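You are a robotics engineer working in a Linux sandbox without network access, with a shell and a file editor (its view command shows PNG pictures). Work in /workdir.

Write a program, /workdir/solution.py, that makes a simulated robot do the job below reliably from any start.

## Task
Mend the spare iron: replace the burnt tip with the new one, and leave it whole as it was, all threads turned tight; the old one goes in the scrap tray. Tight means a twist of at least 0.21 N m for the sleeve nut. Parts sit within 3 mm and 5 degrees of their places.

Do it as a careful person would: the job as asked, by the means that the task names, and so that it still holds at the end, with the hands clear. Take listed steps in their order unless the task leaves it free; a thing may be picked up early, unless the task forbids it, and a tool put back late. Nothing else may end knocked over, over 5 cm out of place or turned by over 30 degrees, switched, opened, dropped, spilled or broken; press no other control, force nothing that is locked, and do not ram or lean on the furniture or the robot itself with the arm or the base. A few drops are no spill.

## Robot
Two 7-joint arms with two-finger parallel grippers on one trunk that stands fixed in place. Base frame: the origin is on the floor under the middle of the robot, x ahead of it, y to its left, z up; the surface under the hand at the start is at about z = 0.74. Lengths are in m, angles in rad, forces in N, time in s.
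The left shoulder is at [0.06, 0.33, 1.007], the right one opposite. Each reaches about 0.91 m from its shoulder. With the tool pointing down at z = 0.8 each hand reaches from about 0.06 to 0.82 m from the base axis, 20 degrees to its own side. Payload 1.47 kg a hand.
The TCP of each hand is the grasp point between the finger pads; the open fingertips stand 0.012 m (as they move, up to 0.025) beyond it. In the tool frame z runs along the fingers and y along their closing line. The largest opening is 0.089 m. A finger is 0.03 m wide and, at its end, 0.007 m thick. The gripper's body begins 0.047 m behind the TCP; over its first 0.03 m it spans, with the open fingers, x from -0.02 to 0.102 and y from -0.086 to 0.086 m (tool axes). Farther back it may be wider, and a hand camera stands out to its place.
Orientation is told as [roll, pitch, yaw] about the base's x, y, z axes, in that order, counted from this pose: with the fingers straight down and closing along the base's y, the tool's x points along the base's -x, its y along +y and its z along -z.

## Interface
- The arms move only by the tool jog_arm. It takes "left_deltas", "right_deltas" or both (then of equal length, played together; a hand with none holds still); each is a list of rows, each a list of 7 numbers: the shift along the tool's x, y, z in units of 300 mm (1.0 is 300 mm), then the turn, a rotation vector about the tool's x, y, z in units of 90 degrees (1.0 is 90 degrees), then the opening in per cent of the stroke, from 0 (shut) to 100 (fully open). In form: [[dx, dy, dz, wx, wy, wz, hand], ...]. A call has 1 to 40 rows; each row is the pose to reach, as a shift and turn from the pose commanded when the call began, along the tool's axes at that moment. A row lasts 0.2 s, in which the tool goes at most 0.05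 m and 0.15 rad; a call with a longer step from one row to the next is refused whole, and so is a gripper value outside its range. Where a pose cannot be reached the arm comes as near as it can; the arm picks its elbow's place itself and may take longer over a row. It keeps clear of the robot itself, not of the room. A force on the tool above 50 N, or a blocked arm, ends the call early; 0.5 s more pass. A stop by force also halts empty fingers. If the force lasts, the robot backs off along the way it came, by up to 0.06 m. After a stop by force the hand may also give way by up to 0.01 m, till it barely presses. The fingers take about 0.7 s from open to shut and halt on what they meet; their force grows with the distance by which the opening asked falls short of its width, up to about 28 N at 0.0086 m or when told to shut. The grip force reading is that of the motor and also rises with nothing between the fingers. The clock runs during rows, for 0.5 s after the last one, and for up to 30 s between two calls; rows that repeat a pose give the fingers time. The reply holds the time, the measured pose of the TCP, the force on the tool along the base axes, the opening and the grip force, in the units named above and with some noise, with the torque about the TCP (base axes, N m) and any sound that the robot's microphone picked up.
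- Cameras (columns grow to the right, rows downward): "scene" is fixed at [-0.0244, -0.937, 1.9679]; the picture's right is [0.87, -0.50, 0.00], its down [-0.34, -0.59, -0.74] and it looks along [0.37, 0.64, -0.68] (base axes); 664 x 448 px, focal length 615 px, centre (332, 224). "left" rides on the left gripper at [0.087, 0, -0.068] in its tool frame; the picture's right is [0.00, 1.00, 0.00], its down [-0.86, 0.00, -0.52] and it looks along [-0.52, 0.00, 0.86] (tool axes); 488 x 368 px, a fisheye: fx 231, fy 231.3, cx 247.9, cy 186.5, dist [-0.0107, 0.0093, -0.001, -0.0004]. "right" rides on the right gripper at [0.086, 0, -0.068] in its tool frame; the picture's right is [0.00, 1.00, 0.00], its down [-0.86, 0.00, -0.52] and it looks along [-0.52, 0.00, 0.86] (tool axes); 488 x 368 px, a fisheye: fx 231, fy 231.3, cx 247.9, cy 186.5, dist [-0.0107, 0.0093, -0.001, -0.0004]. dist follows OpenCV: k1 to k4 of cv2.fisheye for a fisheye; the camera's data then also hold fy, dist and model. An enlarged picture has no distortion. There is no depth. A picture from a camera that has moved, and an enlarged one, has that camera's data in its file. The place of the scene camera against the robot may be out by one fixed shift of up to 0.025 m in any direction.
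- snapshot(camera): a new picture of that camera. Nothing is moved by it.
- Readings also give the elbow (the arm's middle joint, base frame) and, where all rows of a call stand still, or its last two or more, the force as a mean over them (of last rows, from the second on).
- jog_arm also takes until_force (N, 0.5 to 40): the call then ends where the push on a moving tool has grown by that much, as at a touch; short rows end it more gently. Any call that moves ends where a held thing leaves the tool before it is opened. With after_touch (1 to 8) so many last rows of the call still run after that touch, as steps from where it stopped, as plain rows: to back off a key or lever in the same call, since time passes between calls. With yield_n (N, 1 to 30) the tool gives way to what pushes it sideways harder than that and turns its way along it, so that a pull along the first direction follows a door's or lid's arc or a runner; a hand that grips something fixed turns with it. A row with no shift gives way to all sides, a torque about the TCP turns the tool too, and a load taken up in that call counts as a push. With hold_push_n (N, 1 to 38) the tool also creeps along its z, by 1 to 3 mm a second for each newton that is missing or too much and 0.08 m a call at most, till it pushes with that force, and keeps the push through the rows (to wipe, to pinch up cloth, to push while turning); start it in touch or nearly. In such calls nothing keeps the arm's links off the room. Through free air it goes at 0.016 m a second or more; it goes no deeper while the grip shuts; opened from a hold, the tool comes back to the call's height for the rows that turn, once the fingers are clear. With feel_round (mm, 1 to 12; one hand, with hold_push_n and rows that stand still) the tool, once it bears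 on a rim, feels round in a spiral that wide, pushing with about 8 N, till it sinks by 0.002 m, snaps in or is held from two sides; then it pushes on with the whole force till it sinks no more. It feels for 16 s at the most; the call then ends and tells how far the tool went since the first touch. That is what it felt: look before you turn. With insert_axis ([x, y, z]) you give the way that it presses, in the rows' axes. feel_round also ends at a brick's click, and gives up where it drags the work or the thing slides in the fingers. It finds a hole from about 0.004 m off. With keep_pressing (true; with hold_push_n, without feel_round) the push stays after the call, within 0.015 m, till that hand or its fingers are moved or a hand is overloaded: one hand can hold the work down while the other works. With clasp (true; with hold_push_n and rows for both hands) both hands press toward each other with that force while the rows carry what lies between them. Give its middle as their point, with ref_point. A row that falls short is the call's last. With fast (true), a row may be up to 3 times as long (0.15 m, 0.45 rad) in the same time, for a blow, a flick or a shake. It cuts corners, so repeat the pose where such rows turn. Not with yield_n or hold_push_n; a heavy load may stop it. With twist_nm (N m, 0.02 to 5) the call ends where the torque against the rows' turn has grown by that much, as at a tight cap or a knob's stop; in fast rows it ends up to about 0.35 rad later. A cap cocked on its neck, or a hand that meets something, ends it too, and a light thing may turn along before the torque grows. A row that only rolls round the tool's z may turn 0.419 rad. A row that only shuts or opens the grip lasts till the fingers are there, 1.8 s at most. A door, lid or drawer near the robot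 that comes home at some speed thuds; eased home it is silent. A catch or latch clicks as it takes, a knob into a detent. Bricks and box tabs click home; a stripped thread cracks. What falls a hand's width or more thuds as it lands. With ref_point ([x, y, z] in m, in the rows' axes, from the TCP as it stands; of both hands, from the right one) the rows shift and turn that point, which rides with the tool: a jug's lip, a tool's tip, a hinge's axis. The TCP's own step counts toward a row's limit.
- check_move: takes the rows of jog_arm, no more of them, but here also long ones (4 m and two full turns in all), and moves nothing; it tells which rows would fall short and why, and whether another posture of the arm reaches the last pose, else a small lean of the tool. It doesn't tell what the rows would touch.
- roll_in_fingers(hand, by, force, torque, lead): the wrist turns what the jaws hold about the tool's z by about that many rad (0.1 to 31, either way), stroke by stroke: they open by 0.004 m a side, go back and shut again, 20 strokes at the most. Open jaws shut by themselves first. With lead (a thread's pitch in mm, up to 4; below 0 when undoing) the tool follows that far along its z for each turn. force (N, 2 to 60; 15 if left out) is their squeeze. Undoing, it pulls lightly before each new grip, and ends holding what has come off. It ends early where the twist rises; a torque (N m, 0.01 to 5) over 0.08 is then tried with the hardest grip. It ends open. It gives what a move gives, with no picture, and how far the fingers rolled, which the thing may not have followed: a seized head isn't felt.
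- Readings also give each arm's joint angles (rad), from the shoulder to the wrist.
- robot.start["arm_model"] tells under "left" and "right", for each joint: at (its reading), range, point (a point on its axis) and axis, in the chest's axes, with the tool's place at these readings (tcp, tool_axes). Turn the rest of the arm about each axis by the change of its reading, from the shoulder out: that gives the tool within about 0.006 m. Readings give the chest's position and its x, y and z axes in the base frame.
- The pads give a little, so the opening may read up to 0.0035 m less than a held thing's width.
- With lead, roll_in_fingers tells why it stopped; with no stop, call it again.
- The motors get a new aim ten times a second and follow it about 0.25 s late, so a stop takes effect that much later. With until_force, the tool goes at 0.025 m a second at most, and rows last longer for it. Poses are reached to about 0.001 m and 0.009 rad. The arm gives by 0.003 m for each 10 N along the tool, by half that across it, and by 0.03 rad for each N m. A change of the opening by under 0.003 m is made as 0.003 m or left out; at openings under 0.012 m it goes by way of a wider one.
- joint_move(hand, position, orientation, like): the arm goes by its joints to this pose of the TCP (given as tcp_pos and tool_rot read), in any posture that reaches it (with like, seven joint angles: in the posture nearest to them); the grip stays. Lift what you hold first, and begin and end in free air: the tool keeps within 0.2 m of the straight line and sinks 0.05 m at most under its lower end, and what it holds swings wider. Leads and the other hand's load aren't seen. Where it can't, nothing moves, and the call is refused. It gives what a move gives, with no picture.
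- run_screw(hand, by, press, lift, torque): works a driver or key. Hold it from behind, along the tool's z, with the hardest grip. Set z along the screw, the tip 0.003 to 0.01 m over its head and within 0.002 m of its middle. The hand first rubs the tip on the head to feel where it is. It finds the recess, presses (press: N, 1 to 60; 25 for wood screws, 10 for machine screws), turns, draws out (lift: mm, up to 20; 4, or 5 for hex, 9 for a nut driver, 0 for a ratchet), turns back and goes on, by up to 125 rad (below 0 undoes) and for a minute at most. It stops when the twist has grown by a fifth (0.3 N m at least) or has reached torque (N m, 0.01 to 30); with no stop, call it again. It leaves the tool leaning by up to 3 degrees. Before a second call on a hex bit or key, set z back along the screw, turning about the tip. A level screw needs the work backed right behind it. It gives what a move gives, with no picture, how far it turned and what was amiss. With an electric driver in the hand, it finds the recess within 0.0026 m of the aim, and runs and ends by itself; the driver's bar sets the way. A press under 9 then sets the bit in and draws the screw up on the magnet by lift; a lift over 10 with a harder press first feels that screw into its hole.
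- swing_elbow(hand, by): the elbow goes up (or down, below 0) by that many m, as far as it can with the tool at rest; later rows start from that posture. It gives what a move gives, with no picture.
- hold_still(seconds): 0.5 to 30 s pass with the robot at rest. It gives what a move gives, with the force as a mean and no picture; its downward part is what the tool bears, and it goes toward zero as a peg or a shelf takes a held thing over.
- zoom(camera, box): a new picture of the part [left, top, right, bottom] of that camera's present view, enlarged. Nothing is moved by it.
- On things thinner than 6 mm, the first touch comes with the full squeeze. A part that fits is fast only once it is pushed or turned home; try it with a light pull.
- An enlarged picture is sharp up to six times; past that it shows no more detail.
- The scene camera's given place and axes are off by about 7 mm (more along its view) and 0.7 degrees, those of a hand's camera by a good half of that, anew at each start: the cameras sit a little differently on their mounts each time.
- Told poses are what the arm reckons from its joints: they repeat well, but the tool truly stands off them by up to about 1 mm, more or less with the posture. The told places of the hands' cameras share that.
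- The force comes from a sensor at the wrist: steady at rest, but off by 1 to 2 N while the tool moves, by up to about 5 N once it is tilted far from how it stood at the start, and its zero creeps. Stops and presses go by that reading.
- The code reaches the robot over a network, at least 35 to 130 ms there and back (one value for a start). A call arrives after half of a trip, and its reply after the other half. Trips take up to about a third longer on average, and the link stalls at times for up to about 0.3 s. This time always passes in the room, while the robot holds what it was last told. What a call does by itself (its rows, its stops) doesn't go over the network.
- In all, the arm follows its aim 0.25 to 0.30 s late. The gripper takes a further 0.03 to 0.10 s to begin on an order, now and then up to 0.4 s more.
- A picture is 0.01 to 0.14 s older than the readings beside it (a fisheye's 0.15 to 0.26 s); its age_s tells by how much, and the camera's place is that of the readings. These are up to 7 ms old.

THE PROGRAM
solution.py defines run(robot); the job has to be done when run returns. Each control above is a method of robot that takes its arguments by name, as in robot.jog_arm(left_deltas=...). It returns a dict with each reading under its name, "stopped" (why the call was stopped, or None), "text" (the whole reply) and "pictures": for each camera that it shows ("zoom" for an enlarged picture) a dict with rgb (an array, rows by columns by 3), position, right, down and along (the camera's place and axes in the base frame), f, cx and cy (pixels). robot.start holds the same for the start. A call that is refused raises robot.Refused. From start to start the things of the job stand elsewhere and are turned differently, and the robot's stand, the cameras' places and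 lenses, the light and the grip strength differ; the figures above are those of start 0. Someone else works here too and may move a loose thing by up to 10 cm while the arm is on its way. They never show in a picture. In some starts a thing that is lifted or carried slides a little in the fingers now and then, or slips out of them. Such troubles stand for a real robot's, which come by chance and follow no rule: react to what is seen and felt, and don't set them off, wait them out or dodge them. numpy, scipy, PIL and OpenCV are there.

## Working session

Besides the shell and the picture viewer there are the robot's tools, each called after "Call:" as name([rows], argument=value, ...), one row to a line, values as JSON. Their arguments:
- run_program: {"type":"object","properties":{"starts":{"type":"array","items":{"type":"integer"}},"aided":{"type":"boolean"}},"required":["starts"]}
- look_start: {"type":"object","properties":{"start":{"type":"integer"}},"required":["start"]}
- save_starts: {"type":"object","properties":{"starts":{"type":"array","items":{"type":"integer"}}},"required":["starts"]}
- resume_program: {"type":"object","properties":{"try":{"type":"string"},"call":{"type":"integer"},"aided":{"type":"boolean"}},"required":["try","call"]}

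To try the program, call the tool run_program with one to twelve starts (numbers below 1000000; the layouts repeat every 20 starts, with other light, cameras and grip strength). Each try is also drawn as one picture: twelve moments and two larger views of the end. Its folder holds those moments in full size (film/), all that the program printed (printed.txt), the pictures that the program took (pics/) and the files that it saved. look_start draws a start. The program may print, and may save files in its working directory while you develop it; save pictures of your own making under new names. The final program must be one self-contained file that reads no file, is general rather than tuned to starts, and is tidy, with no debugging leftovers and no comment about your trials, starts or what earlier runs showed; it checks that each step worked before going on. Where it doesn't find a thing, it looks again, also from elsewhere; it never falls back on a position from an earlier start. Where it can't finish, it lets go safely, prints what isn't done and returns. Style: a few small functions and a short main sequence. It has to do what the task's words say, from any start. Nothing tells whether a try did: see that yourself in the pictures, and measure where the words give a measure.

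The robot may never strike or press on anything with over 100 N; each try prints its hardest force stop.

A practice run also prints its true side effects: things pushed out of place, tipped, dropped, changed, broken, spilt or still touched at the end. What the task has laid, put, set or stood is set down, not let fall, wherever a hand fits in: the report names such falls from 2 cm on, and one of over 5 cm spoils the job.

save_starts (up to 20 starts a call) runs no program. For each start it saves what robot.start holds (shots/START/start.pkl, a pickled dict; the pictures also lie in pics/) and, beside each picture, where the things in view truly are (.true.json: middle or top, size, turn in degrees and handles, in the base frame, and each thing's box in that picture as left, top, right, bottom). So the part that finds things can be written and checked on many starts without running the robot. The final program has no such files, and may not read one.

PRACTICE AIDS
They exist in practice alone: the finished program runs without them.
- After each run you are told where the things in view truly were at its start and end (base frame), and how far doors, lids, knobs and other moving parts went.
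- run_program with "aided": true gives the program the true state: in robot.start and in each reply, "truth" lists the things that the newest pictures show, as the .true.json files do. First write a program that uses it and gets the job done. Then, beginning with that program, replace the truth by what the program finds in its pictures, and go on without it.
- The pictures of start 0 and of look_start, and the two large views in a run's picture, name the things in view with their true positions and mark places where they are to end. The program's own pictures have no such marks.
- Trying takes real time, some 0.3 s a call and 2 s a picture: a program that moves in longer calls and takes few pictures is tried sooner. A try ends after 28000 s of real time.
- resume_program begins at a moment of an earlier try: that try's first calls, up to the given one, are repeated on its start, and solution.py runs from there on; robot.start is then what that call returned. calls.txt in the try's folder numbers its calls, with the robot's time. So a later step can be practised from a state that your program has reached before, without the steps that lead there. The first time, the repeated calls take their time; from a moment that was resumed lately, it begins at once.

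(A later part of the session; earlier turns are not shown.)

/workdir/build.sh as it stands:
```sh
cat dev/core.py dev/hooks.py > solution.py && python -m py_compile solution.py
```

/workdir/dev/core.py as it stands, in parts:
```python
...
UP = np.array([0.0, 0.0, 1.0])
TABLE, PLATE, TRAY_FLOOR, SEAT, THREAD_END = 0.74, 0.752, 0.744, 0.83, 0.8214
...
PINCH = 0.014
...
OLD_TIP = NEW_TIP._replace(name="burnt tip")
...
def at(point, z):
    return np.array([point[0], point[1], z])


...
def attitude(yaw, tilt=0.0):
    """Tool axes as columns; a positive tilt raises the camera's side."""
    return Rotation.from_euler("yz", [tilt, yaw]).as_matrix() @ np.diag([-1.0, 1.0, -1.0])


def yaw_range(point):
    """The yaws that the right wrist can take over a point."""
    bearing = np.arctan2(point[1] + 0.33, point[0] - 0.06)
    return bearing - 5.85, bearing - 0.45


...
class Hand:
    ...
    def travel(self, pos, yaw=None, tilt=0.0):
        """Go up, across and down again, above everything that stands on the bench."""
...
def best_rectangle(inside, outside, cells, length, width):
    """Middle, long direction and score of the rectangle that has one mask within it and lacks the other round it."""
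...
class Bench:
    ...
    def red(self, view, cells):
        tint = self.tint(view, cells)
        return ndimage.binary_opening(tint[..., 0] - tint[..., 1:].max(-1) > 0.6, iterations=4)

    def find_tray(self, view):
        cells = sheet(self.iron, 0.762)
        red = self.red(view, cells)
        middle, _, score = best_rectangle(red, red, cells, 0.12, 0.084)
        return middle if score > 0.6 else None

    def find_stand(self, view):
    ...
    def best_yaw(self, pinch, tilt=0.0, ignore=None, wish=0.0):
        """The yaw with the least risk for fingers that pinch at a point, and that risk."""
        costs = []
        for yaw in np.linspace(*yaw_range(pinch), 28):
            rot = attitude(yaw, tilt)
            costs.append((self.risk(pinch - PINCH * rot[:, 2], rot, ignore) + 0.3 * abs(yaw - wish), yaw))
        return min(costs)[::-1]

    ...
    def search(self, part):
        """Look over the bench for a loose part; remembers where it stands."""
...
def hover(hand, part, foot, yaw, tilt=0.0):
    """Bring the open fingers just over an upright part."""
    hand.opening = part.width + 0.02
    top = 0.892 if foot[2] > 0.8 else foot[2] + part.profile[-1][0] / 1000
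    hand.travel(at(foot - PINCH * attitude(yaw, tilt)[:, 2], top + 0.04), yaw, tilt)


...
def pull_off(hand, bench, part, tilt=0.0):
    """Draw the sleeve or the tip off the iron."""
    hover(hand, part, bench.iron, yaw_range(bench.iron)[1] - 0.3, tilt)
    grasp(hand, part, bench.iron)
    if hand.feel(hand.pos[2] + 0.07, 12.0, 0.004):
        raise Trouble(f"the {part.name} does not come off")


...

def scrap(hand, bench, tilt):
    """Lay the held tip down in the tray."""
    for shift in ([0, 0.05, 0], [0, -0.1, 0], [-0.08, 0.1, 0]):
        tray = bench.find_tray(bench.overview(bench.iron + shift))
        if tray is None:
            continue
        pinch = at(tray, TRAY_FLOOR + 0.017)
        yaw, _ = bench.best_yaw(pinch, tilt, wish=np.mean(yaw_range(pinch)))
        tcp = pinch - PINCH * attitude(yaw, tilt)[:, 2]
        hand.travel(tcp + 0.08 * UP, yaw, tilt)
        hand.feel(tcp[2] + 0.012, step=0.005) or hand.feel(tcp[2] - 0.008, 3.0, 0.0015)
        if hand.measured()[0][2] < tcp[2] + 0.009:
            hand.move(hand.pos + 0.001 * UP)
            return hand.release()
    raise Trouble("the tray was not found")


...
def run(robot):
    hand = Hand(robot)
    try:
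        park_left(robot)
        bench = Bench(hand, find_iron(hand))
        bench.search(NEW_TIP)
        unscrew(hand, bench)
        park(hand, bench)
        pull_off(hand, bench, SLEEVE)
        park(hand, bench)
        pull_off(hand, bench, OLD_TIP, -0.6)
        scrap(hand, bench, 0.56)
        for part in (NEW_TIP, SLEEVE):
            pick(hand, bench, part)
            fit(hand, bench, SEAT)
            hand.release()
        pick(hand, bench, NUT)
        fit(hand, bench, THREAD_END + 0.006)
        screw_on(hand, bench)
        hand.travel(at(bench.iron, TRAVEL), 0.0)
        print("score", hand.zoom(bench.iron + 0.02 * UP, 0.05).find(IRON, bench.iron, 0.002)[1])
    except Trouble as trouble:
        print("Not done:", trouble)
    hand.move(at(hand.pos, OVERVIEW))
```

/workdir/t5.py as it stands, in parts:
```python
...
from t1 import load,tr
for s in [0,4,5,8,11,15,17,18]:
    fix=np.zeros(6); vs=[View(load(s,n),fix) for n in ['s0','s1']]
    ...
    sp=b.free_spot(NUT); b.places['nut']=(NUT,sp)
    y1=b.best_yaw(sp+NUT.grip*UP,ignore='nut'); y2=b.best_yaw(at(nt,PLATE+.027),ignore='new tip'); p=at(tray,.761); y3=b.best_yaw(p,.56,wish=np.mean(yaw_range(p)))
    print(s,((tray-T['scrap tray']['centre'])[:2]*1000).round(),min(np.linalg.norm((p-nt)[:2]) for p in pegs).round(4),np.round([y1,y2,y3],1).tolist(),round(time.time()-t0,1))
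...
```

View /workdir/v.png

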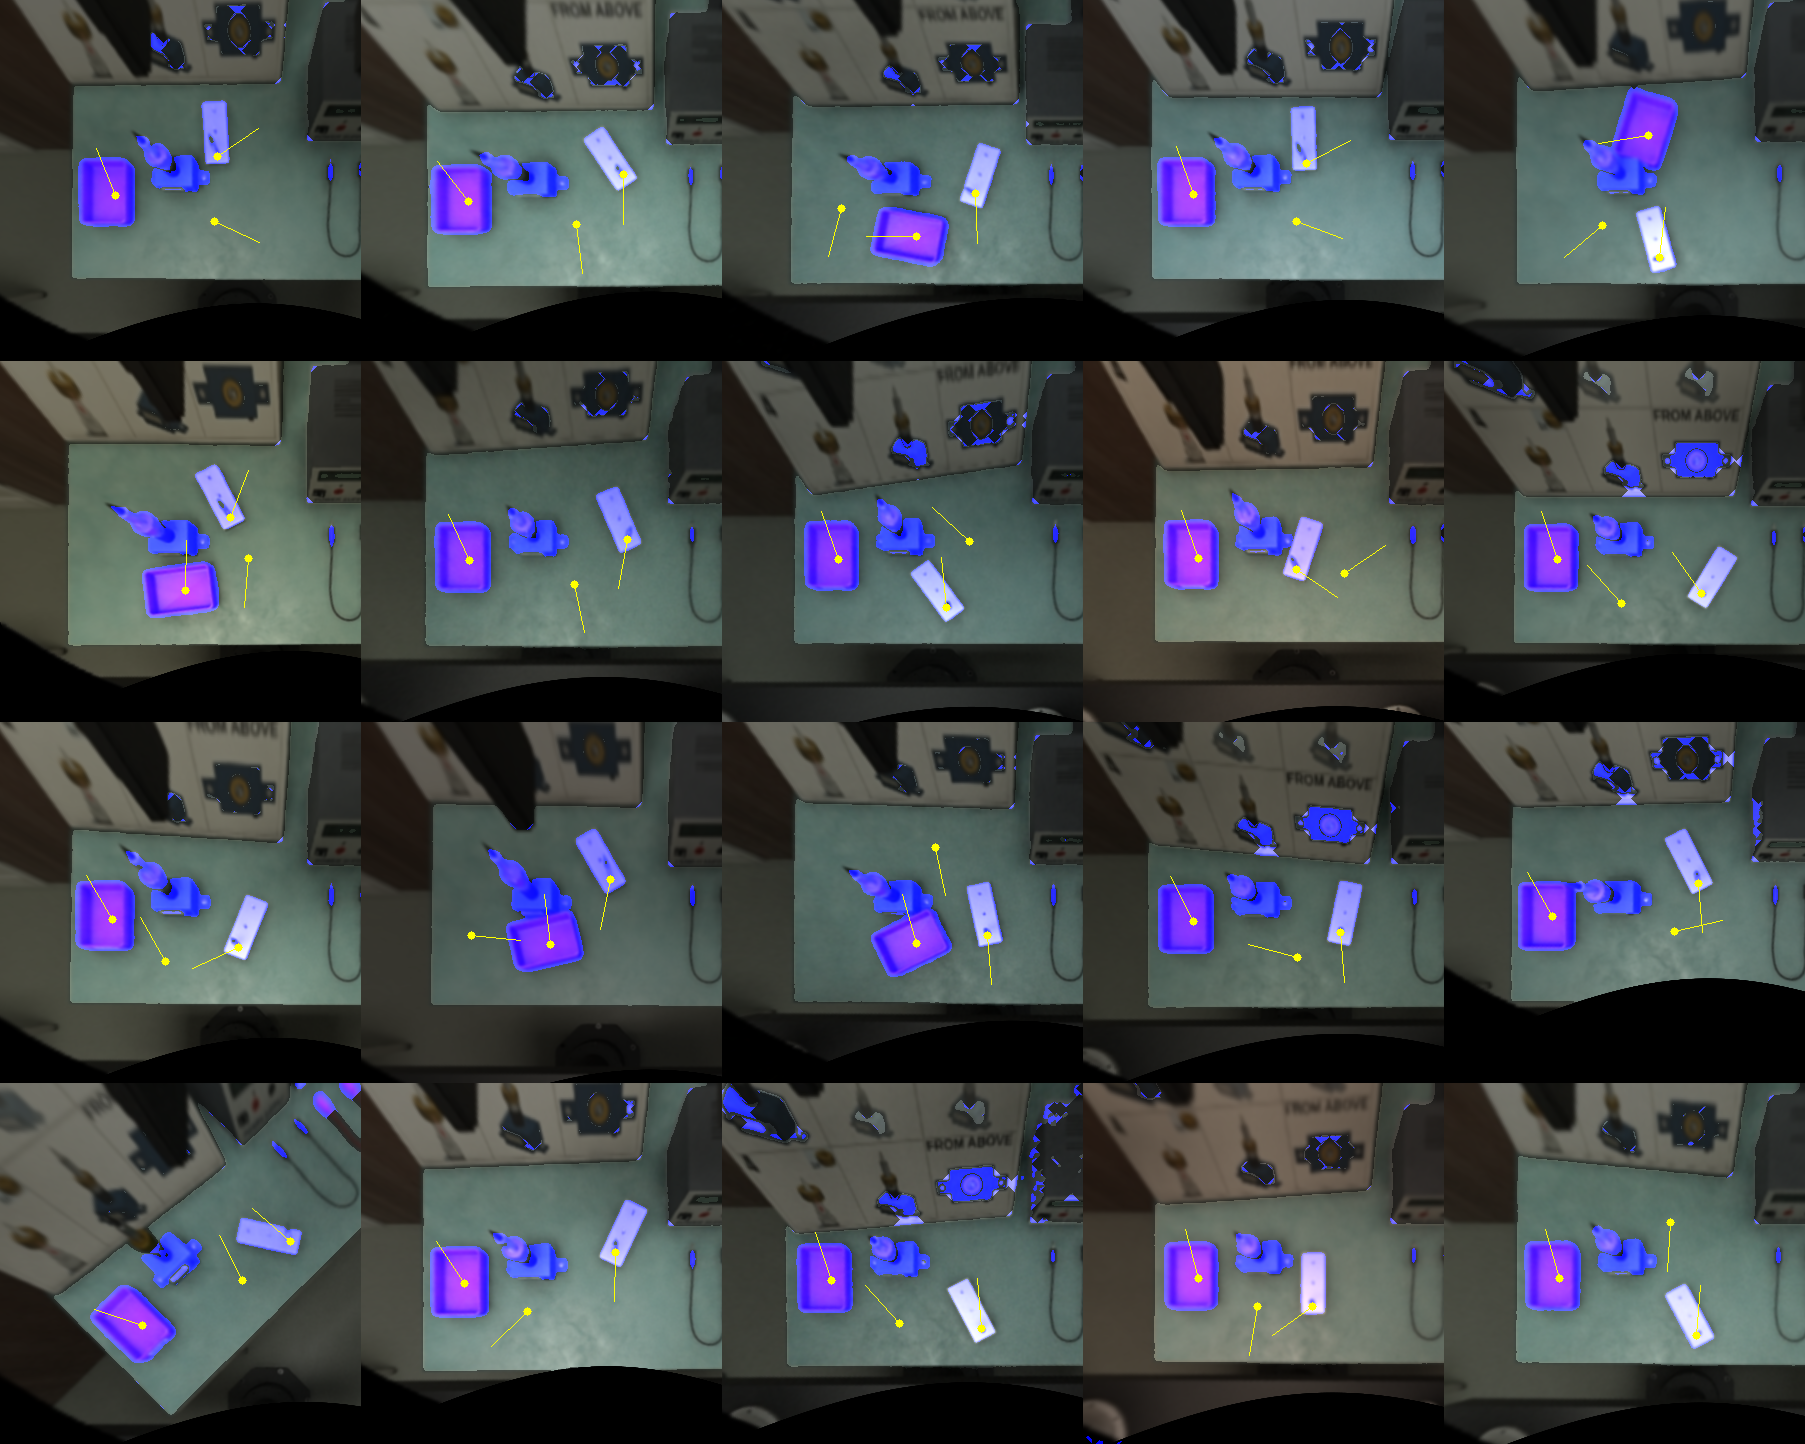

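```bash
cd /workdir; python - <<'E'
s=open('dev/core.py').read()
s=s.replace('''        red = self.red(view, cells)
        middle, _, score = best_rectangle(red, red, cells, 0.12, 0.084)
        return middle if score > 0.6 else None
''','''        labels, count = ndimage.label(self.red(view, cells))
        blobs = [cells[labels == k + 1, :2].astype(np.float32) for k in range(count)]
        for middle, size, _ in map(cv2.minAreaRect, blobs):
            if np.abs(np.sort(size) - [0.086, 0.122]).max() < 0.018:
                return at(middle, TRAY_FLOOR)
        return None
''')
s=s.replace("hover(hand, part, bench.iron, yaw_range(bench.iron)[1] - 0.3, tilt)","hover(hand, part, bench.iron, np.mean(yaw_range(bench.iron)) if tilt else 0.0, tilt)")
s=s.replace("def scrap(hand, bench, tilt):","def scrap(hand, bench):")
s=s.replace('''        pinch = at(tray, TRAY_FLOOR + 0.017)
        yaw, _ = bench.best_yaw(pinch, tilt, wish=np.mean(yaw_range(pinch)))
        tcp = pinch - PINCH * attitude(yaw, tilt)[:, 2]
        hand.travel(tcp + 0.08 * UP, yaw, tilt)
''','''        yaw, _ = bench.best_yaw(tray + 0.018 * UP)
        tcp = tray + (0.018 + PINCH) * UP
        hand.travel(tcp + 0.08 * UP, yaw)
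''')
s=s.replace("pull_off(hand, bench, OLD_TIP, -0.6)","pull_off(hand, bench, OLD_TIP, 1.05)").replace("scrap(hand, bench, 0.56)","scrap(hand, bench)")
open('dev/core.py','w').write(s)
s=open('t5.py').read().replace("y3=b.best_yaw(p,.56,wish=np.mean(yaw_range(p)))","y3=b.best_yaw(p)").replace("for s in [0,4,5,8,11,15,17,18]:","for s in []:")
open('t5.py','w').write(s)
E
python t5.py; sh build.sh
```

```text
0 [ 5. -8.] 0.0039 [[-5.2, 1.6], [-4.1, 1.5], [-3.8, 7.1]] 3.8
1 [-7.  0.] 0.0062 [[0.1, 0.6], [0.0, 0.0], [0.5, 6.3]] 3.5
2 [-2. -2.] 0.005 [[-0.3, 1.2], [0.1, 0.0], [-2.2, 18.0]] 3.4
3 [ 6. -3.] 0.0051 [[-5.1, 1.9], [-4.2, 1.3], [-3.8, 4.3]] 3.5
4 [-2. -7.] 0.0085 [[-0.9, 1.0], [-3.3, 4.1], [-4.2, 3.7]] 3.5
5 [-1. -2.] 0.0021 [[-0.1, 0.0], [-3.5, 1.1], [0.4, 9.2]] 3.6
6 [-3.  5.] 0.003 [[0.2, 0.5], [-0.2, 0.1], [-4.5, 2.9]] 2.9
7 [ -1. -10.] 0.0075 [[-2.3, 0.7], [-3.0, 0.9], [-3.6, 7.7]] 2.9
8 [-1. -8.] 0.0035 [[-4.1, 1.2], [-5.3, 2.1], [-3.6, 8.9]] 2.9
9 [-1. -7.] 0.0045 [[-2.4, 7.3], [-2.5, 0.8], [0.6, 4.2]] 2.9
10 [-0. -7.] 0.0016 [[-2.6, 1.8], [-1.1, 0.3], [-3.6, 9.6]] 2.9
11 [-3. -3.] 0.005 [[-4.8, 1.4], [-0.2, 0.1], [0.2, 4.9]] 3.5
12 [ 2. -4.] 0.0047 [[0.2, 0.1], [0.1, 0.0], [0.3, 6.9]] 3.6
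13 [-2.  2.] 0.0024 [[-1.8, 1.0], [0.1, 0.0], [0.5, 2.5]] 3.1
14 [ 6. -1.] 0.0046 [[-4.5, 8.7], [0.1, 0.0], [-3.8, 4.9]] 2.9
15 [-0.  3.] 0.0051 [[-2.7, 0.8], [-2.3, 0.7], [-4.5, 1.8]] 3.0
16 [-6.  8.] 0.0058 [[-0.8, 2.5], [-0.0, 0.0], [-4.4, 1.3]] 3.2
17 [1. 4.] 0.0022 [[-2.4, 6.1], [-3.1, 0.9], [0.6, 3.0]] 2.9
18 [ 5. -7.] 0.0045 [[-0.1, 16.2], [-0.9, 0.3], [0.5, 8.5]] 2.9
19 [ 4. -9.] 0.0035 [[-0.0, 0.2], [-3.2, 1.1], [0.5, 7.4]] 2.9
```

Call:
run_program(starts=[0], aided=true)

```text
start 0: the program ran to its end; ended at 1008 s after 807 calls; force stops 0; side effects: none; picture: runs/010_start0/film.png
truly, at the start (base frame, m): new tip middle [0.552, -0.034, 0.783], turned -87.0 degrees; tip sleeve middle [0.505, 0.04, 0.851], turned -90.0 degrees; sleeve nut middle [0.505, 0.04, 0.829], turned -90.0 degrees; burnt tip middle [0.505, 0.04, 0.861], turned -90.0 degrees; scrap tray top [0.47, 0.178, 0.744], turned -90.0 degrees; scrap tray middle [0.47, 0.178, 0.753], turned -90.0 degrees; power supply switch middle [0.578, -0.23, 0.782], turned to -12.0 degrees (shut -12.0, open 12.0); black plug middle [0.518, -0.259, 0.746], turned -90.0 degrees; tip stand middle [0.592, -0.031, 0.751], turned 3.0 degrees; black test lead middle [0.416, -0.29, 0.743]; power supply middle [0.65, -0.278, 0.792], turned -90.0 degrees; black plug middle [0.524, -0.321, 0.746], turned -90.0 degrees; red plug middle [0.525, -0.382, 0.746], turned -90.0 degrees; red test lead middle [0.417, -0.412, 0.743]; leaflet middle [0.792, 0.052, 0.873], turned -89.0 degrees
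truly, at the end (base frame, m): new tip middle [0.505, 0.04, 0.861], turned 163.0 degrees; tip sleeve middle [0.505, 0.041, 0.85], turned -78.0 degrees; sleeve nut middle [0.505, 0.04, 0.829], turned 17.0 degrees; burnt tip middle [0.472, 0.175, 0.75], turned -126.0 degrees; scrap tray top [0.47, 0.178, 0.744], turned -90.0 degrees; tip stand middle [0.592, -0.031, 0.751], turned 3.0 degrees; scrap tray middle [0.47, 0.178, 0.753], turned -90.0 degrees; leaflet middle [0.792, 0.052, 0.873], turned -89.0 degrees; power supply switch middle [0.578, -0.23, 0.782], turned to -12.0 degrees (shut -12.0, open 12.0); black plug middle [0.518, -0.259, 0.746], turned -90.0 degrees; power supply middle [0.65, -0.278, 0.792], turned -90.0 degrees
truly, parts that move: power supply switch turns from -12 (shut) to 12 (open) degrees: -12 at the start, -12 to -12 on the way, -12 at the end
Not done: the nut does not get tight
```

```bash
cd /workdir; L=runs/010_start0/log.txt; grep -n '^>>\|^!!' $L | grep -v grasp | head -30; grep -v '^ #' $L | grep -v 'twist' | cut -c1-120 | head -70
```

```text
8:>> find_iron
44:>> search new tip
53:>> unscrew
128:>> park
129:>> free_spot sleeve nut
155:>> pull_off sleeve
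166:>> park
167:>> free_spot sleeve
191:>> pull_off burnt tip 1.05
202:>> scrap
228:>> pick new tip
241:>> fit 0.83
257:>> pick sleeve
270:>> fit 0.83
281:>> pick sleeve nut
296:>> fit 0.8274
308:>> screw_on
1016:!! screw_on the nut does not get tight
      TRUE new tip [0.552, -0.034, 0.783] tilt 0 yaw -87.0
      TRUE tip sleeve [0.505, 0.04, 0.851] tilt 0 yaw -90.0
      TRUE sleeve nut [0.505, 0.04, 0.829] tilt 0 yaw -90.0
      TRUE burnt tip [0.505, 0.04, 0.861] tilt 0 yaw -90.0
      TRUE tip stand [0.592, -0.031, 0.751] tilt 0 yaw 3.0
      TRUE scrap tray [0.47, 0.178, 0.753] tilt 0 yaw -90.0
>> find_iron
<< find ([0.509, 0.0418, 0.83],0.5172) 
<< find ([0.509, 0.0418, 0.83],0.5158) 
<< find ([0.5071, 0.0427, 0.83],0.4357) 
<< find ([0.5076, 0.039, 0.83],0.4364) 
<< find ([0.5036, 0.0383, 0.83],0.4202) 
<< find ([0.5027, 0.0427, 0.83],0.41) 
<< calibrate ([0.5054, 0.0404, 0.83],0.000239) [-0.0024, -0.0018, -0.0062, -0.0013, -0.0037, -0.0029]
<< find_iron [0.5054, 0.0404, 0.83] 
>> search new tip
<< best_rectangle ([0.5914, -0.0316, 0.752],[0.9982, 0.06, 0.0],0.9131) 
<< find ([0.5522, -0.0337, 0.752],0.696) 
<< find ([0.5816, -0.0346, 0.752],0.07314) 
<< find ([0.6262, -0.0264, 0.752],0.04327) 
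>> unscrew
>> grasp sleeve nut [0.5054, 0.0404, 0.8214]
>> grasp sleeve nut [0.5054, 0.0404, 0.8221]
>> grasp sleeve nut [0.5054, 0.0404, 0.8228]
      TRUE sleeve nut [0.505, 0.04, 0.831] tilt 0 yaw -36.0
>> grasp sleeve nut [0.5054, 0.0404, 0.8235]
>> grasp sleeve nut [0.5054, 0.0404, 0.8243]
      TRUE sleeve nut [0.505, 0.04, 0.833] tilt 0 yaw 119.0
>> grasp sleeve nut [0.5054, 0.0404, 0.825]
>> grasp sleeve nut [0.5054, 0.0404, 0.8257]
>> grasp sleeve nut [0.5054, 0.0404, 0.8264]
      TRUE sleeve nut [0.505, 0.04, 0.835] tilt 0 yaw 172.0
>> grasp sleeve nut [0.5054, 0.0404, 0.8271]
      TRUE sleeve nut [0.505, 0.04, 0.841] tilt 0 yaw 70.0
      TRUE sleeve nut [0.505, 0.04, 0.912] tilt 0 yaw 70.0
>> park
>> free_spot sleeve nut
      TRUE sleeve nut [0.505, 0.041, 0.934] tilt 0 yaw 70.0
      TRUE sleeve nut [0.505, 0.04, 1.039] tilt 0 yaw 56.0
<< best_yaw (-0.4276,10.36) 
<< best_yaw (0.3369,15.02) 
<< best_yaw (-5.111,4.182) 
<< best_yaw (-4.976,1.493) 
<< best_yaw (-2.57,2.1) 
<< best_yaw (-2.402,15.27) 
<< free_spot [0.4234, -0.0396, 0.74] 
<< best_yaw (-4.976,1.493) 
      TRUE sleeve nut [0.423, -0.039, 0.934] tilt 0 yaw 130.0
      TRUE sleeve nut [0.423, -0.039, 0.817] tilt 0 yaw 130.0
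      TRUE sleeve nut [0.424, -0.039, 0.759] tilt 0 yaw 130.0
      TRUE sleeve nut [0.424, -0.039, 0.748] tilt 0 yaw 130.0
>> pull_off sleeve
>> grasp sleeve [0.5054, 0.0404, 0.83]
      TRUE tip sleeve [0.505, 0.041, 0.922] tilt 0 yaw -88.0
>> park
>> free_spot sleeve
      TRUE tip sleeve [0.505, 0.04, 0.937] tilt 0 yaw -88.0
      TRUE tip sleeve [0.505, 0.041, 1.043] tilt 0 yaw -88.0
<< best_yaw (-0.4252,5.663) 
<< best_yaw (-2.568,4.861) 
<< best_yaw (-2.397,5.992) 
<< best_yaw (0.02988,0.01874) 
<< best_yaw (-1.225,0.6792) 
<< best_yaw (-0.4093,1.754) 
<< free_spot [0.4874, -0.1076, 0.74] 
<< best_yaw (0.02988,0.01874) 
      TRUE tip sleeve [0.488, -0.108, 0.937] tilt 0 yaw -86.0
      TRUE tip sleeve [0.488, -0.107, 0.83] tilt 0 yaw -86.0
      TRUE tip sleeve [0.488, -0.107, 0.772] tilt 0 yaw -86.0
      TRUE tip sleeve [0.488, -0.108, 0.761] tilt 0 yaw -86.0
```

```bash
cd /workdir; L=runs/010_start0/log.txt; awk '/>> screw_on/{f=1} f' $L | grep -v 'hold t' | cut -c1-190 | head -75 | tail -50; grep 'hold t' $L | sed -n 26,30p | cut -c1-250
```

```text
 #213 jog_ t376 n2 g44  p 0.5047 0.0403 0.8515 r 0.004 -0.003 2.017 F -0.1 -0.49 -0.42 T -0.02 w 0.0397 0.1 q7 1.3  right joints allow a turn about the tool's z of: [1.92, -4.712]
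 #214 jog_ t379 n11 g44  p 0.5061 0.0404 0.8523 r 0.0 0.0 0.248 F -0.1 -0.4 0.1 T -0.02 w 0.0397 0.1 q7 -2.855  right joints allow a turn about the tool's z of: [6.283, -0.349]
 #215 jog_ t379 n1 g44  p 0.5061 0.0402 0.852 r 0.0 0.0 0.244 F 0.0 -0.5 0.1 T -0.02 w 0.0397 0.0 q7 -2.854  right joints allow a turn about the tool's z of: [6.283, -0.349]
 #216 jog_ t381 n2 g29  p 0.5061 0.0401 0.852 r 0.0 0.0 0.244 F -0.04 -0.46 0.01 T -0.01 w 0.0296 10.7 q7 -2.854  right joints allow a turn about the tool's z of: [6.283, -0.349]
 #217 jog_ t384 n11 g29 {'twist_nm': 0.1} p 0.505 0.0398 0.8514 r 0.0 -0.003 2.025 F -2.3 -3.5 0.2 T -0.01 w 0.0287 9.2 q7 1.29  right joints allow a turn about the tool's z of: [1.92, -4.71
 #218 jog_ t385 n2 g44  p 0.505 0.0398 0.8514 r 0.0 -0.003 2.019 F -0.36 -0.16 0.03 T 0.0 w 0.0389 0.0 q7 1.295  right joints allow a turn about the tool's z of: [1.92, -4.712]
 #219 jog_ t388 n11 g44  p 0.506 0.0402 0.8512 r -0.003 0.0 0.242 F -0.3 -0.2 -0.1 T -0.01 w 0.0389 0.1 q7 -2.847  right joints allow a turn about the tool's z of: [6.283, -0.349]
 #220 jog_ t389 n1 g44  p 0.5058 0.0403 0.851 r -0.004 0.0 0.239 F -0.4 -0.3 -0.1 T 0.0 w 0.0389 0.0 q7 -2.843  right joints allow a turn about the tool's z of: [6.283, -0.349]
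 #221 jog_ t390 n2 g29  p 0.5059 0.0401 0.8509 r -0.002 0.0 0.248 F -0.16 -0.26 -0.06 T 0.02 w 0.0299 10.5 q7 -2.852  right joints allow a turn about the tool's z of: [6.283, -0.349]
 #222 jog_ t393 n11 g29 {'twist_nm': 0.1} p 0.5046 0.0408 0.8501 r 0.004 0.002 2.025 F -3.5 -2.7 0.7 T -0.01 w 0.0299 10.3 q7 1.295  right joints allow a turn about the tool's z of: [1.92, -
 #223 jog_ t394 n2 g44  p 0.5054 0.0406 0.8503 r 0.004 0.002 2.025 F -0.62 -0.47 -0.05 T -0.01 w 0.0397 0.1 q7 1.295  right joints allow a turn about the tool's z of: [1.92, -4.712]
 #224 jog_ t397 n11 g44  p 0.5049 0.0417 0.8508 r -0.004 -0.002 0.251 F -0.4 0.1 -0.1 T -0.01 w 0.0397 0.1 q7 -2.852  right joints allow a turn about the tool's z of: [6.283, -0.349]
 #225 jog_ t398 n1 g44  p 0.5056 0.041 0.8505 r -0.003 0.0 0.246 F -0.2 -0.2 -0.1 T -0.01 w 0.0397 0.2 q7 -2.848  right joints allow a turn about the tool's z of: [6.283, -0.349]
 #226 jog_ t399 n2 g29  p 0.5054 0.0399 0.8504 r 0.003 0.005 0.246 F 0.3 -0.36 -0.18 T -0.03 w 0.0296 9.9 q7 -2.855  right joints allow a turn about the tool's z of: [6.283, -0.349]
 #227 jog_ t402 n11 g29 {'twist_nm': 0.1} p 0.5046 0.0407 0.8495 r 0.003 -0.007 2.027 F -3.2 -2.5 0.6 T 0.01 w 0.0287 8.2 q7 1.288  right joints allow a turn about the tool's z of: [1.92, -4
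      TRUE sleeve nut [0.505, 0.04, 0.829] tilt 0 yaw -168.0
 #228 jog_ t404 n2 g44  p 0.5054 0.0405 0.8496 r -0.002 0.002 2.026 F -0.85 -0.84 0.18 T -0.01 w 0.0389 0.0 q7 1.292  right joints allow a turn about the tool's z of: [1.92, -4.712]
 #229 jog_ t406 n11 g44  p 0.5064 0.0406 0.8506 r 0.003 0.004 0.253 F 0.0 -0.6 -0.1 T -0.01 w 0.0389 0.0 q7 -2.862  right joints allow a turn about the tool's z of: [6.283, -0.349]
 #230 jog_ t407 n1 g44  p 0.5062 0.041 0.8503 r 0.005 0.003 0.248 F -0.2 -0.4 0.1 T -0.01 w 0.0389 0.1 q7 -2.857  right joints allow a turn about the tool's z of: [6.283, -0.349]
 #231 jog_ t408 n2 g29  p 0.5056 0.04 0.8502 r 0.004 0.003 0.246 F 0.06 -0.05 -0.06 T -0.02 w 0.0299 10.7 q7 -2.859  right joints allow a turn about the tool's z of: [6.283, -0.349]
 #232 jog_ t410 n11 g29 {'twist_nm': 0.1} p 0.5048 0.0397 0.8497 r 0.0 0.004 -1.712 F -0.5 0.0 -0.1 T -0.05 w 0.0299 9.7 q7 -1.042 | stopped in row 6 (right hand): the torque grew by the amo
 #233 jog_ t412 n2 g44  p 0.5049 0.0395 0.8497 r 0.0 0.003 -1.704 F -0.2 -0.45 -0.29 T -0.01 w 0.0397 0.1 q7 -1.051  right joints allow a turn about the tool's z of: [4.363, -2.269]
<< twist -0.01 
 #239 jog_ t418 n2 g0  p 0.5047 0.0395 0.8497 r 0.0 0.003 -1.704 F -0.62 -0.7 -0.05 T 0.02 w 0.0299 27.9 q7 -1.051  right joints allow a turn about the tool's z of: [4.363, -2.269]
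 #240 jog_ t419 n1 g0  p 0.5047 0.0395 0.8497 r 0.0 0.004 -1.771 F -0.6 -0.2 -0.2 T 0.04 w 0.0299 27.7 q7 -0.986  right joints allow a turn about the tool's z of: [4.363, -2.269]
<< twist 0.03 
 #246 jog_ t425 n1 g0  p 0.5047 0.0395 0.8497 r 0.0 0.004 -1.842 F 0.0 -0.6 0.1 T 0.06 w 0.0299 28.2 q7 -0.92  right joints allow a turn about the tool's z of: [4.189, -2.443]
<< twist 0.03 
 #252 jog_ t431 n1 g0  p 0.5046 0.0395 0.8497 r 0.0 0.004 -1.914 F 0.2 -0.5 0.0 T 0.06 w 0.0299 27.9 q7 -0.852  right joints allow a turn about the tool's z of: [4.189, -2.443]
<< twist 0.03 
 #258 jog_ t437 n1 g0  p 0.5046 0.0395 0.8497 r 0.0 0.003 -1.981 F -0.5 -0.5 0.2 T 0.04 w 0.0299 27.7 q7 -0.801  right joints allow a turn about the tool's z of: [4.189, -2.443]
<< twist 0.02 
 #264 jog_ t443 n1 g0  p 0.5045 0.0395 0.8497 r 0.002 0.004 -2.054 F -0.5 -0.5 0.1 T 0.07 w 0.0299 27.5 q7 -0.731  right joints allow a turn about the tool's z of: [4.014, -2.618]
<< twist 0.04 
 #270 jog_ t449 n1 g0  p 0.5045 0.0396 0.8497 r 0.002 0.003 -2.122 F 0.3 -0.6 -0.4 T 0.1 w 0.0299 27.7 q7 -0.668  right joints allow a turn about the tool's z of: [4.014, -2.618]
<< twist 0.03 
 #276 jog_ t455 n1 g0  p 0.5045 0.0396 0.8497 r 0.002 0.004 -2.19 F -0.1 -0.5 -0.4 T 0.16 w 0.0299 27.8 q7 -0.604  right joints allow a turn about the tool's z of: [3.84, -2.793]
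<< twist 0.05 
 #282 jog_ t461 n1 g0  p 0.5045 0.0396 0.8497 r 0.0 0.002 -2.26 F -1.0 0.0 -0.2 T 0.16 w 0.0299 28.2 q7 -0.539  right joints allow a turn about the tool's z of: [3.84, -2.793]
<< twist 0.05 
 #288 jog_ t467 n1 g0  p 0.5045 0.0396 0.8496 r 0.0 0.002 -2.325 F -0.5 0.1 0.0 T 0.19 w 0.0299 28.1 q7 -0.478  right joints allow a turn about the tool's z of: [3.84, -2.793]
<< twist 0.05 
 #294 jog_ t474 n1 g0  p 0.5045 0.0397 0.8496 r 0.0 0.001 -2.396 F 0.3 -0.4 -0.3 T 0.24 w 0.0299 27.4 q7 -0.41  right joints allow a turn about the tool's z of: [3.665, -2.967]
<< twist 0.03 
 #300 jog_ t480 n2 g44  p 0.5045 0.0397 0.8496 r 0.0 0.002 -2.402 F -0.2 -0.29 -0.26 T -0.01 w 0.0391 0.1 q7 -0.405  right joints allow a turn about the tool's z of: [3.665, -2.967]
 #301 jog_ t482 n7 g44  p 0.5046 0.0396 0.8496 r 0.002 -0.003 0.255 F -0.4 -0.5 -0.1 T 0.0 w 0.0391 0.1 q7 -2.859  right joints allow a turn about the tool's z of: [6.283, -0.349]
 #302 jog_ t483 n1 g44  p 0.5053 0.0405 0.8497 r 0.002 -0.003 0.243 F -0.5 -0.4 0.0 T -0.01 w 0.0391 0.2 q7 -2.847  right joints allow a turn about the tool's z of: [6.283, -0.349]
 #303 jog_ t484 n2 g29  p 0.5053 0.0401 0.8496 r 0.0 -0.003 0.243 F -0.55 -0.72 -0.04 T -0.01 w 0.0296 11.0 q7 -2.847  right joints allow a turn about the tool's z of: [6.283, -0.349]
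 #304 jog_ t485 n11 g29 {'twist_nm': 0.1} p 0.5055 0.0401 0.8494 r 0.005 -0.002 0.189 F 0.8 0.0 -0.5 T -0.07 w 0.0299 11.5 q7 -2.787 | stopped in row 2 (right hand): the torque grew by the a
 #305 jog_ t486 n2 g44  p 0.5055 0.0401 0.8495 r 0.005 -0.002 0.189 F -0.06 -0.58 -0.46 T 0.0 w 0.0383 0.1 q7 -2.789  right joints allow a turn about the tool's z of: [6.283, -0.349]
 #265 hold t444  {'seconds': 0.5} p 0.5045 0.0395 0.8497 r 0.002 0.004 -2.054 F -0.55 -0.51 0.18 T 0.03 w 0.0299 27.7 q7 -0.731 
 #266 hold t445  {'seconds': 0.5} p 0.5045 0.0395 0.8497 r 0.002 0.004 -2.054 F -0.54 -0.53 0.18 T 0.04 w 0.0299 27.9 q7 -0.731 
 #267 hold t446  {'seconds': 0.5} p 0.5045 0.0395 0.8497 r 0.002 0.004 -2.054 F -0.51 -0.53 0.19 T 0.05 w 0.0299 27.8 q7 -0.731 
 #268 hold t447  {'seconds': 0.5} p 0.5045 0.0395 0.8497 r 0.002 0.004 -2.054 F -0.51 -0.54 0.18 T 0.04 w 0.0299 27.7 q7 -0.731 
 #269 hold t448  {'seconds': 0.5} p 0.5045 0.0395 0.8497 r 0.002 0.004 -2.054 F -0.5 -0.53 0.16 T 0.04 w 0.0299 28.4 q7 -0.731 
```

```bash
cd /workdir; L=runs/010_start0/log.txt; awk '/>> screw_on/{f=1} f' $L | python -c "
import sys,re
out=[]
for l in sys.stdin:
    m=re.search(r'#(\d+) (\w+) t\d+ (n\d+ g\d+)?.* r \S+ \S+ (\S+) F.* T (\S+)',l)
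    if 'TRUE' in l: print(l.strip())
    if not m: continue
    n=int(m[1])
    if n<238 or n>520: continue
    if m[3]=='n1 g0': print(); print(n,'yaw',m[4],'T',m[5],end=' : ')
    elif m[2]=='hold': print(m[5],end=' ')
    elif 'twist_nm' in l: print('\nstroke',m[4],m[5],end=' ')
" | cut -c1-70 | head -50; grep -i 'crack\|sound\|heard' $L | head -3; sed -n 53,75p $L | cut -c1-135; grep -n '#7[0-9] \|#8[0-6] ' $L | cut -c1-150 | tail -14
```

```text
TRUE sleeve nut [0.505, 0.04, 0.833] tilt 0 yaw 28.0
TRUE sleeve nut [0.505, 0.04, 0.831] tilt 0 yaw -127.0
TRUE sleeve nut [0.505, 0.04, 0.829] tilt 0 yaw -168.0
-0.01 
240 yaw -1.771 T 0.04 : 0.03 0.03 0.02 0.02 0.03 
246 yaw -1.842 T 0.06 : 0.03 0.03 0.03 0.03 0.03 
252 yaw -1.914 T 0.06 : 0.03 0.03 0.03 0.0 0.03 
258 yaw -1.981 T 0.04 : -0.02 0.02 0.02 0.0 0.03 
264 yaw -2.054 T 0.07 : 0.03 0.04 0.05 0.04 0.04 
270 yaw -2.122 T 0.1 : 0.05 0.04 0.03 0.02 0.03 
276 yaw -2.19 T 0.16 : 0.07 0.06 0.05 0.04 0.05 
282 yaw -2.26 T 0.16 : 0.06 0.04 0.05 0.05 0.05 
288 yaw -2.325 T 0.19 : 0.12 0.07 0.05 0.0 0.04 
294 yaw -2.396 T 0.24 : 0.08 0.03 0.01 0.02 0.06 
stroke 0.189 -0.07 0.0 0.0 0.0 0.0 0.0 
312 yaw 0.129 T 0.27 : 0.2 0.11 0.05 0.1 0.05 
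318 yaw 0.061 T 0.21 : 0.12 0.09 0.03 0.03 0.05 
324 yaw -0.01 T 0.19 : 0.06 0.01 0.09 0.01 -0.02 
330 yaw -0.087 T 0.07 : -0.03 0.05 -0.01 -0.05 -0.03 
336 yaw -0.156 T 0.09 : 0.05 0.09 0.08 0.02 -0.01 
342 yaw -0.216 T 0.31 : 0.26 0.02 0.15 -0.04 0.07 
348 yaw -0.283 T 0.34 : 0.26 0.32 0.24 0.18 0.11 
354 yaw -0.352 T 0.43 : 0.24 0.09 0.18 0.2 0.07 
360 yaw -0.422 T 0.4 : 0.19 0.12 0.16 0.18 0.12 
366 yaw -0.499 T 0.31 : 0.23 0.09 0.04 0.14 0.13 
stroke 0.087 -0.02 -0.01 -0.01 -0.02 -0.02 -0.01 
384 yaw 0.031 T 0.31 : 0.13 0.11 0.08 0.14 0.13 
390 yaw -0.04 T 0.24 : 0.13 0.17 0.07 -0.02 0.06 
396 yaw -0.112 T 0.22 : 0.08 0.06 0.11 -0.07 0.02 
402 yaw -0.183 T 0.16 : 0.1 0.0 -0.05 -0.03 -0.11 
408 yaw -0.257 T 0.06 : 0.04 -0.02 -0.04 -0.05 -0.01 
414 yaw -0.316 T 0.28 : 0.25 0.16 0.12 0.15 0.06 
420 yaw -0.384 T 0.4 : 0.3 0.21 0.11 0.07 0.12 
426 yaw -0.455 T 0.36 : 0.27 0.12 0.07 0.11 0.12 
432 yaw -0.527 T 0.3 : 0.19 0.18 0.12 0.07 0.03 
438 yaw -0.602 T 0.27 : 0.09 0.04 0.01 0.04 0.09 
stroke 0.082 -0.01 -0.01 -0.01 -0.01 -0.01 -0.01 
456 yaw 0.033 T 0.36 : 0.24 0.23 0.02 0.2 0.01 
462 yaw -0.042 T 0.3 : 0.24 0.14 0.2 -0.02 0.07 
468 yaw -0.117 T 0.25 : 0.03 0.02 -0.02 -0.03 -0.01 
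474 yaw -0.185 T 0.17 : 0.04 0.05 -0.07 0.11 -0.07 
480 yaw -0.26 T 0.12 : 0.08 0.0 0.08 -0.04 -0.13 
486 yaw -0.325 T 0.05 : -0.03 0.04 -0.07 -0.1 0.0 
492 yaw -0.389 T 0.38 : 0.18 0.14 0.2 0.1 0.12 
498 yaw -0.461 T 0.42 : 0.19 0.19 0.17 0.19 0.19 
504 yaw -0.531 T 0.19 : 0.18 0.17 0.06 0.07 0.12 
510 yaw -0.601 T 0.26 : 0.15 0.1 0.08 0.11 0.08 
stroke 0.028 -0.06 
>> unscrew
 #33 jog_ t36 n1 g56  p 0.5911 -0.0316 0.9549 r 0.003 0.0 -0.005 F 0.0 0.2 0.0 T -0.01 w 0.0499 0.0 q7 -2.637  right joints allow a tur
 #34 jog_ t39 n11 g56  p 0.5915 -0.0316 0.955 r 0.0 -0.002 2.025 F 0.0 -0.1 -0.1 T -0.02 w 0.0499 0.1 q7 1.389  right joints allow a tu
 #35 jog_ t40 n5 g56  p 0.5052 0.0402 0.9548 r 0.0 -0.002 2.027 F -0.43 0.06 -0.12 T 0.0 w 0.0499 0.2 q7 1.595  right joints allow a tu
 #36 jog_ t42 n3 g56  p 0.5054 0.0398 0.9321 r 0.0 -0.002 2.027 F -0.15 0.2 -0.22 T 0.0 w 0.0499 0.0 q7 1.573  right joints allow a tur
>> grasp sleeve nut [0.5054, 0.0404, 0.8214]
 #37 jog_ t46 n17 g56 {'until_force': 4.0} p 0.5058 0.0399 0.849 r 0.0 -0.002 2.025 F -0.2 -0.1 0.0 T 0.0 w 0.0499 0.0 q7 1.524  right 
 #38 jog_ t47 n2 g0  p 0.505 0.0396 0.8492 r 0.003 -0.002 2.025 F -1.79 -1.16 0.83 T 0.0 w 0.0299 28.2 q7 1.524  right joints allow a t
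 #39 jog_ t50 n11 g0  p 0.5044 0.0397 0.8497 r -0.003 0.0 0.245 F -3.9 -1.7 0.5 T -0.04 w 0.0299 28.2 q7 -2.658  right joints allow a t
 #40 jog_ t51 n2 g44  p 0.5044 0.0397 0.8497 r -0.003 0.0 0.245 F 0.05 0.39 -0.13 T -0.01 w 0.0391 0.0 q7 -2.658  right joints allow a 
 #41 jog_ t54 n11 g44  p 0.5059 0.0407 0.8504 r -0.002 0.001 2.023 F 0.3 0.1 0.1 T 0.0 w 0.0391 0.0 q7 1.536  right joints allow a turn
 #42 jog_ t55 n1 g44  p 0.5054 0.0407 0.8497 r 0.0 0.0 2.028 F 0.1 -0.2 0.1 T 0.0 w 0.0391 0.1 q7 1.532  right joints allow a turn abou
>> grasp sleeve nut [0.5054, 0.0404, 0.8221]
 #43 jog_ t56 n1 g44 {'until_force': 4.0} p 0.5055 0.0407 0.8497 r 0.0 0.0 2.028 F -0.1 -0.1 -0.2 T 0.0 w 0.0391 0.1 q7 1.532  right jo
 #44 jog_ t57 n2 g0  p 0.5046 0.0402 0.8498 r 0.002 0.0 2.028 F -2.11 -1.2 0.46 T -0.01 w 0.0296 27.7 q7 1.532  right joints allow a tu
 #45 jog_ t60 n11 g0  p 0.505 0.04 0.8504 r -0.004 0.0 0.25 F -3.1 -3.1 0.3 T -0.04 w 0.0296 28.2 q7 -2.653  right joints allow a turn 
 #46 jog_ t61 n2 g44  p 0.5054 0.0406 0.8511 r -0.001 -0.002 0.244 F -0.53 -0.58 0.11 T 0.0 w 0.0389 0.1 q7 -2.648  right joints allow 
 #47 jog_ t64 n11 g44  p 0.5057 0.0403 0.8509 r 0.004 0.0 2.021 F -0.2 -0.2 -0.2 T -0.01 w 0.0389 0.0 q7 1.536  right joints allow a tu
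 #48 jog_ t64 n1 g44  p 0.5055 0.041 0.8508 r 0.005 0.0 2.026 F -0.1 -0.2 0.0 T -0.01 w 0.0389 0.0 q7 1.532  right joints allow a turn 
>> grasp sleeve nut [0.5054, 0.0404, 0.8228]
 #49 jog_ t65 n1 g44 {'until_force': 4.0} p 0.5054 0.041 0.8509 r 0.005 0.0 2.026 F -0.2 -0.2 0.0 T -0.01 w 0.0389 0.0 q7 1.532  right 
 #50 jog_ t66 n2 g0  p 0.5043 0.0408 0.8506 r 0.001 0.008 2.027 F -1.64 -0.63 0.3 T -0.01 w 0.0296 27.9 q7 1.539  right joints allow a 
 #51 jog_ t69 n11 g0  p 0.5058 0.0401 0.8515 r -0.002 -0.003 0.249 F -1.0 -0.9 -0.4 T -0.04 w 0.0296 27.5 q7 -2.66  right joints allow 
102: #73 jog_ t105 n1 g44  p 0.5053 0.0404 0.8539 r 0.0 0.007 2.028 F -0.2 -0.3 0.1 T 0.0 w 0.0391 0.0 q7 1.55  right joints allow a turn about the to
104: #74 jog_ t105 n1 g44 {'until_force': 4.0} p 0.5052 0.0403 0.8537 r 0.002 0.007 2.026 F -0.2 -0.1 0.1 T 0.0 w 0.0391 0.0 q7 1.55  right joints all
105: #75 jog_ t107 n2 g0  p 0.5049 0.04 0.8539 r 0.008 0.0 2.027 F -1.7 -1.12 0.87 T -0.01 w 0.0296 28.4 q7 1.545  right joints allow a turn about the
106: #76 jog_ t109 n11 g0  p 0.5051 0.0399 0.8544 r -0.002 0.0 0.246 F -2.7 -2.7 0.6 T -0.02 w 0.0296 28.1 q7 -2.646  right joints allow a turn about 
107: #77 jog_ t111 n7 g0 {'until_force': 5.0} p 0.5051 0.0399 0.8544 r 0.0 0.002 0.248 F -1.3 -1.8 -0.1 T 0.02 w 0.0296 27.7 q7 -2.648 | stopped in ro
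108: #78 jog_ t112 n2 g44  p 0.5055 0.0407 0.8545 r 0.0 0.002 0.248 F -0.47 -0.58 -0.43 T -0.01 w 0.0389 0.1 q7 -2.648  right joints allow a turn abou
109: #79 jog_ t115 n11 g44  p 0.5056 0.0403 0.855 r 0.002 -0.003 2.023 F 0.0 -0.4 -0.1 T -0.02 w 0.0389 0.0 q7 1.562  right joints allow a turn about 
110: #80 jog_ t116 n1 g44  p 0.5052 0.0407 0.8548 r 0.002 -0.003 2.028 F -0.2 -0.2 0.3 T -0.01 w 0.0389 0.0 q7 1.559  right joints allow a turn about 
112: #81 jog_ t117 n1 g44 {'until_force': 4.0} p 0.5049 0.0408 0.8536 r -0.003 0.005 2.028 F -0.2 -0.2 0.1 T -0.01 w 0.0389 0.1 q7 1.564  right joints
113: #82 jog_ t118 n2 g0  p 0.5045 0.0405 0.854 r 0.0 0.006 2.028 F -1.71 -1.1 0.71 T -0.02 w 0.0296 28.2 q7 1.564  right joints allow a turn about th
114: #83 jog_ t121 n11 g0  p 0.5053 0.0401 0.8545 r 0.0 -0.003 0.246 F -2.3 -3.5 0.9 T -0.04 w 0.0296 28.1 q7 -2.642  right joints allow a turn about 
116: #84 jog_ t122 n7 g0 {'until_force': 5.0} p 0.5053 0.04 0.8545 r 0.002 -0.002 0.243 F -1.0 -2.2 0.1 T -0.02 w 0.0296 27.8 q7 -2.641 | stopped in r
117: #85 jog_ t123 n2 g44  p 0.5058 0.0407 0.8546 r 0.002 -0.002 0.243 F -0.26 -0.44 -0.26 T -0.01 w 0.0389 0.0 q7 -2.641  right joints allow a turn a
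118: #86 jog_ t126 n11 g44  p 0.5054 0.0405 0.8549 r -0.005 0.0 2.026 F -0.1 -0.2 0.0 T 0.0 w 0.0389 0.0 q7 1.569  right joints allow a turn about the
```

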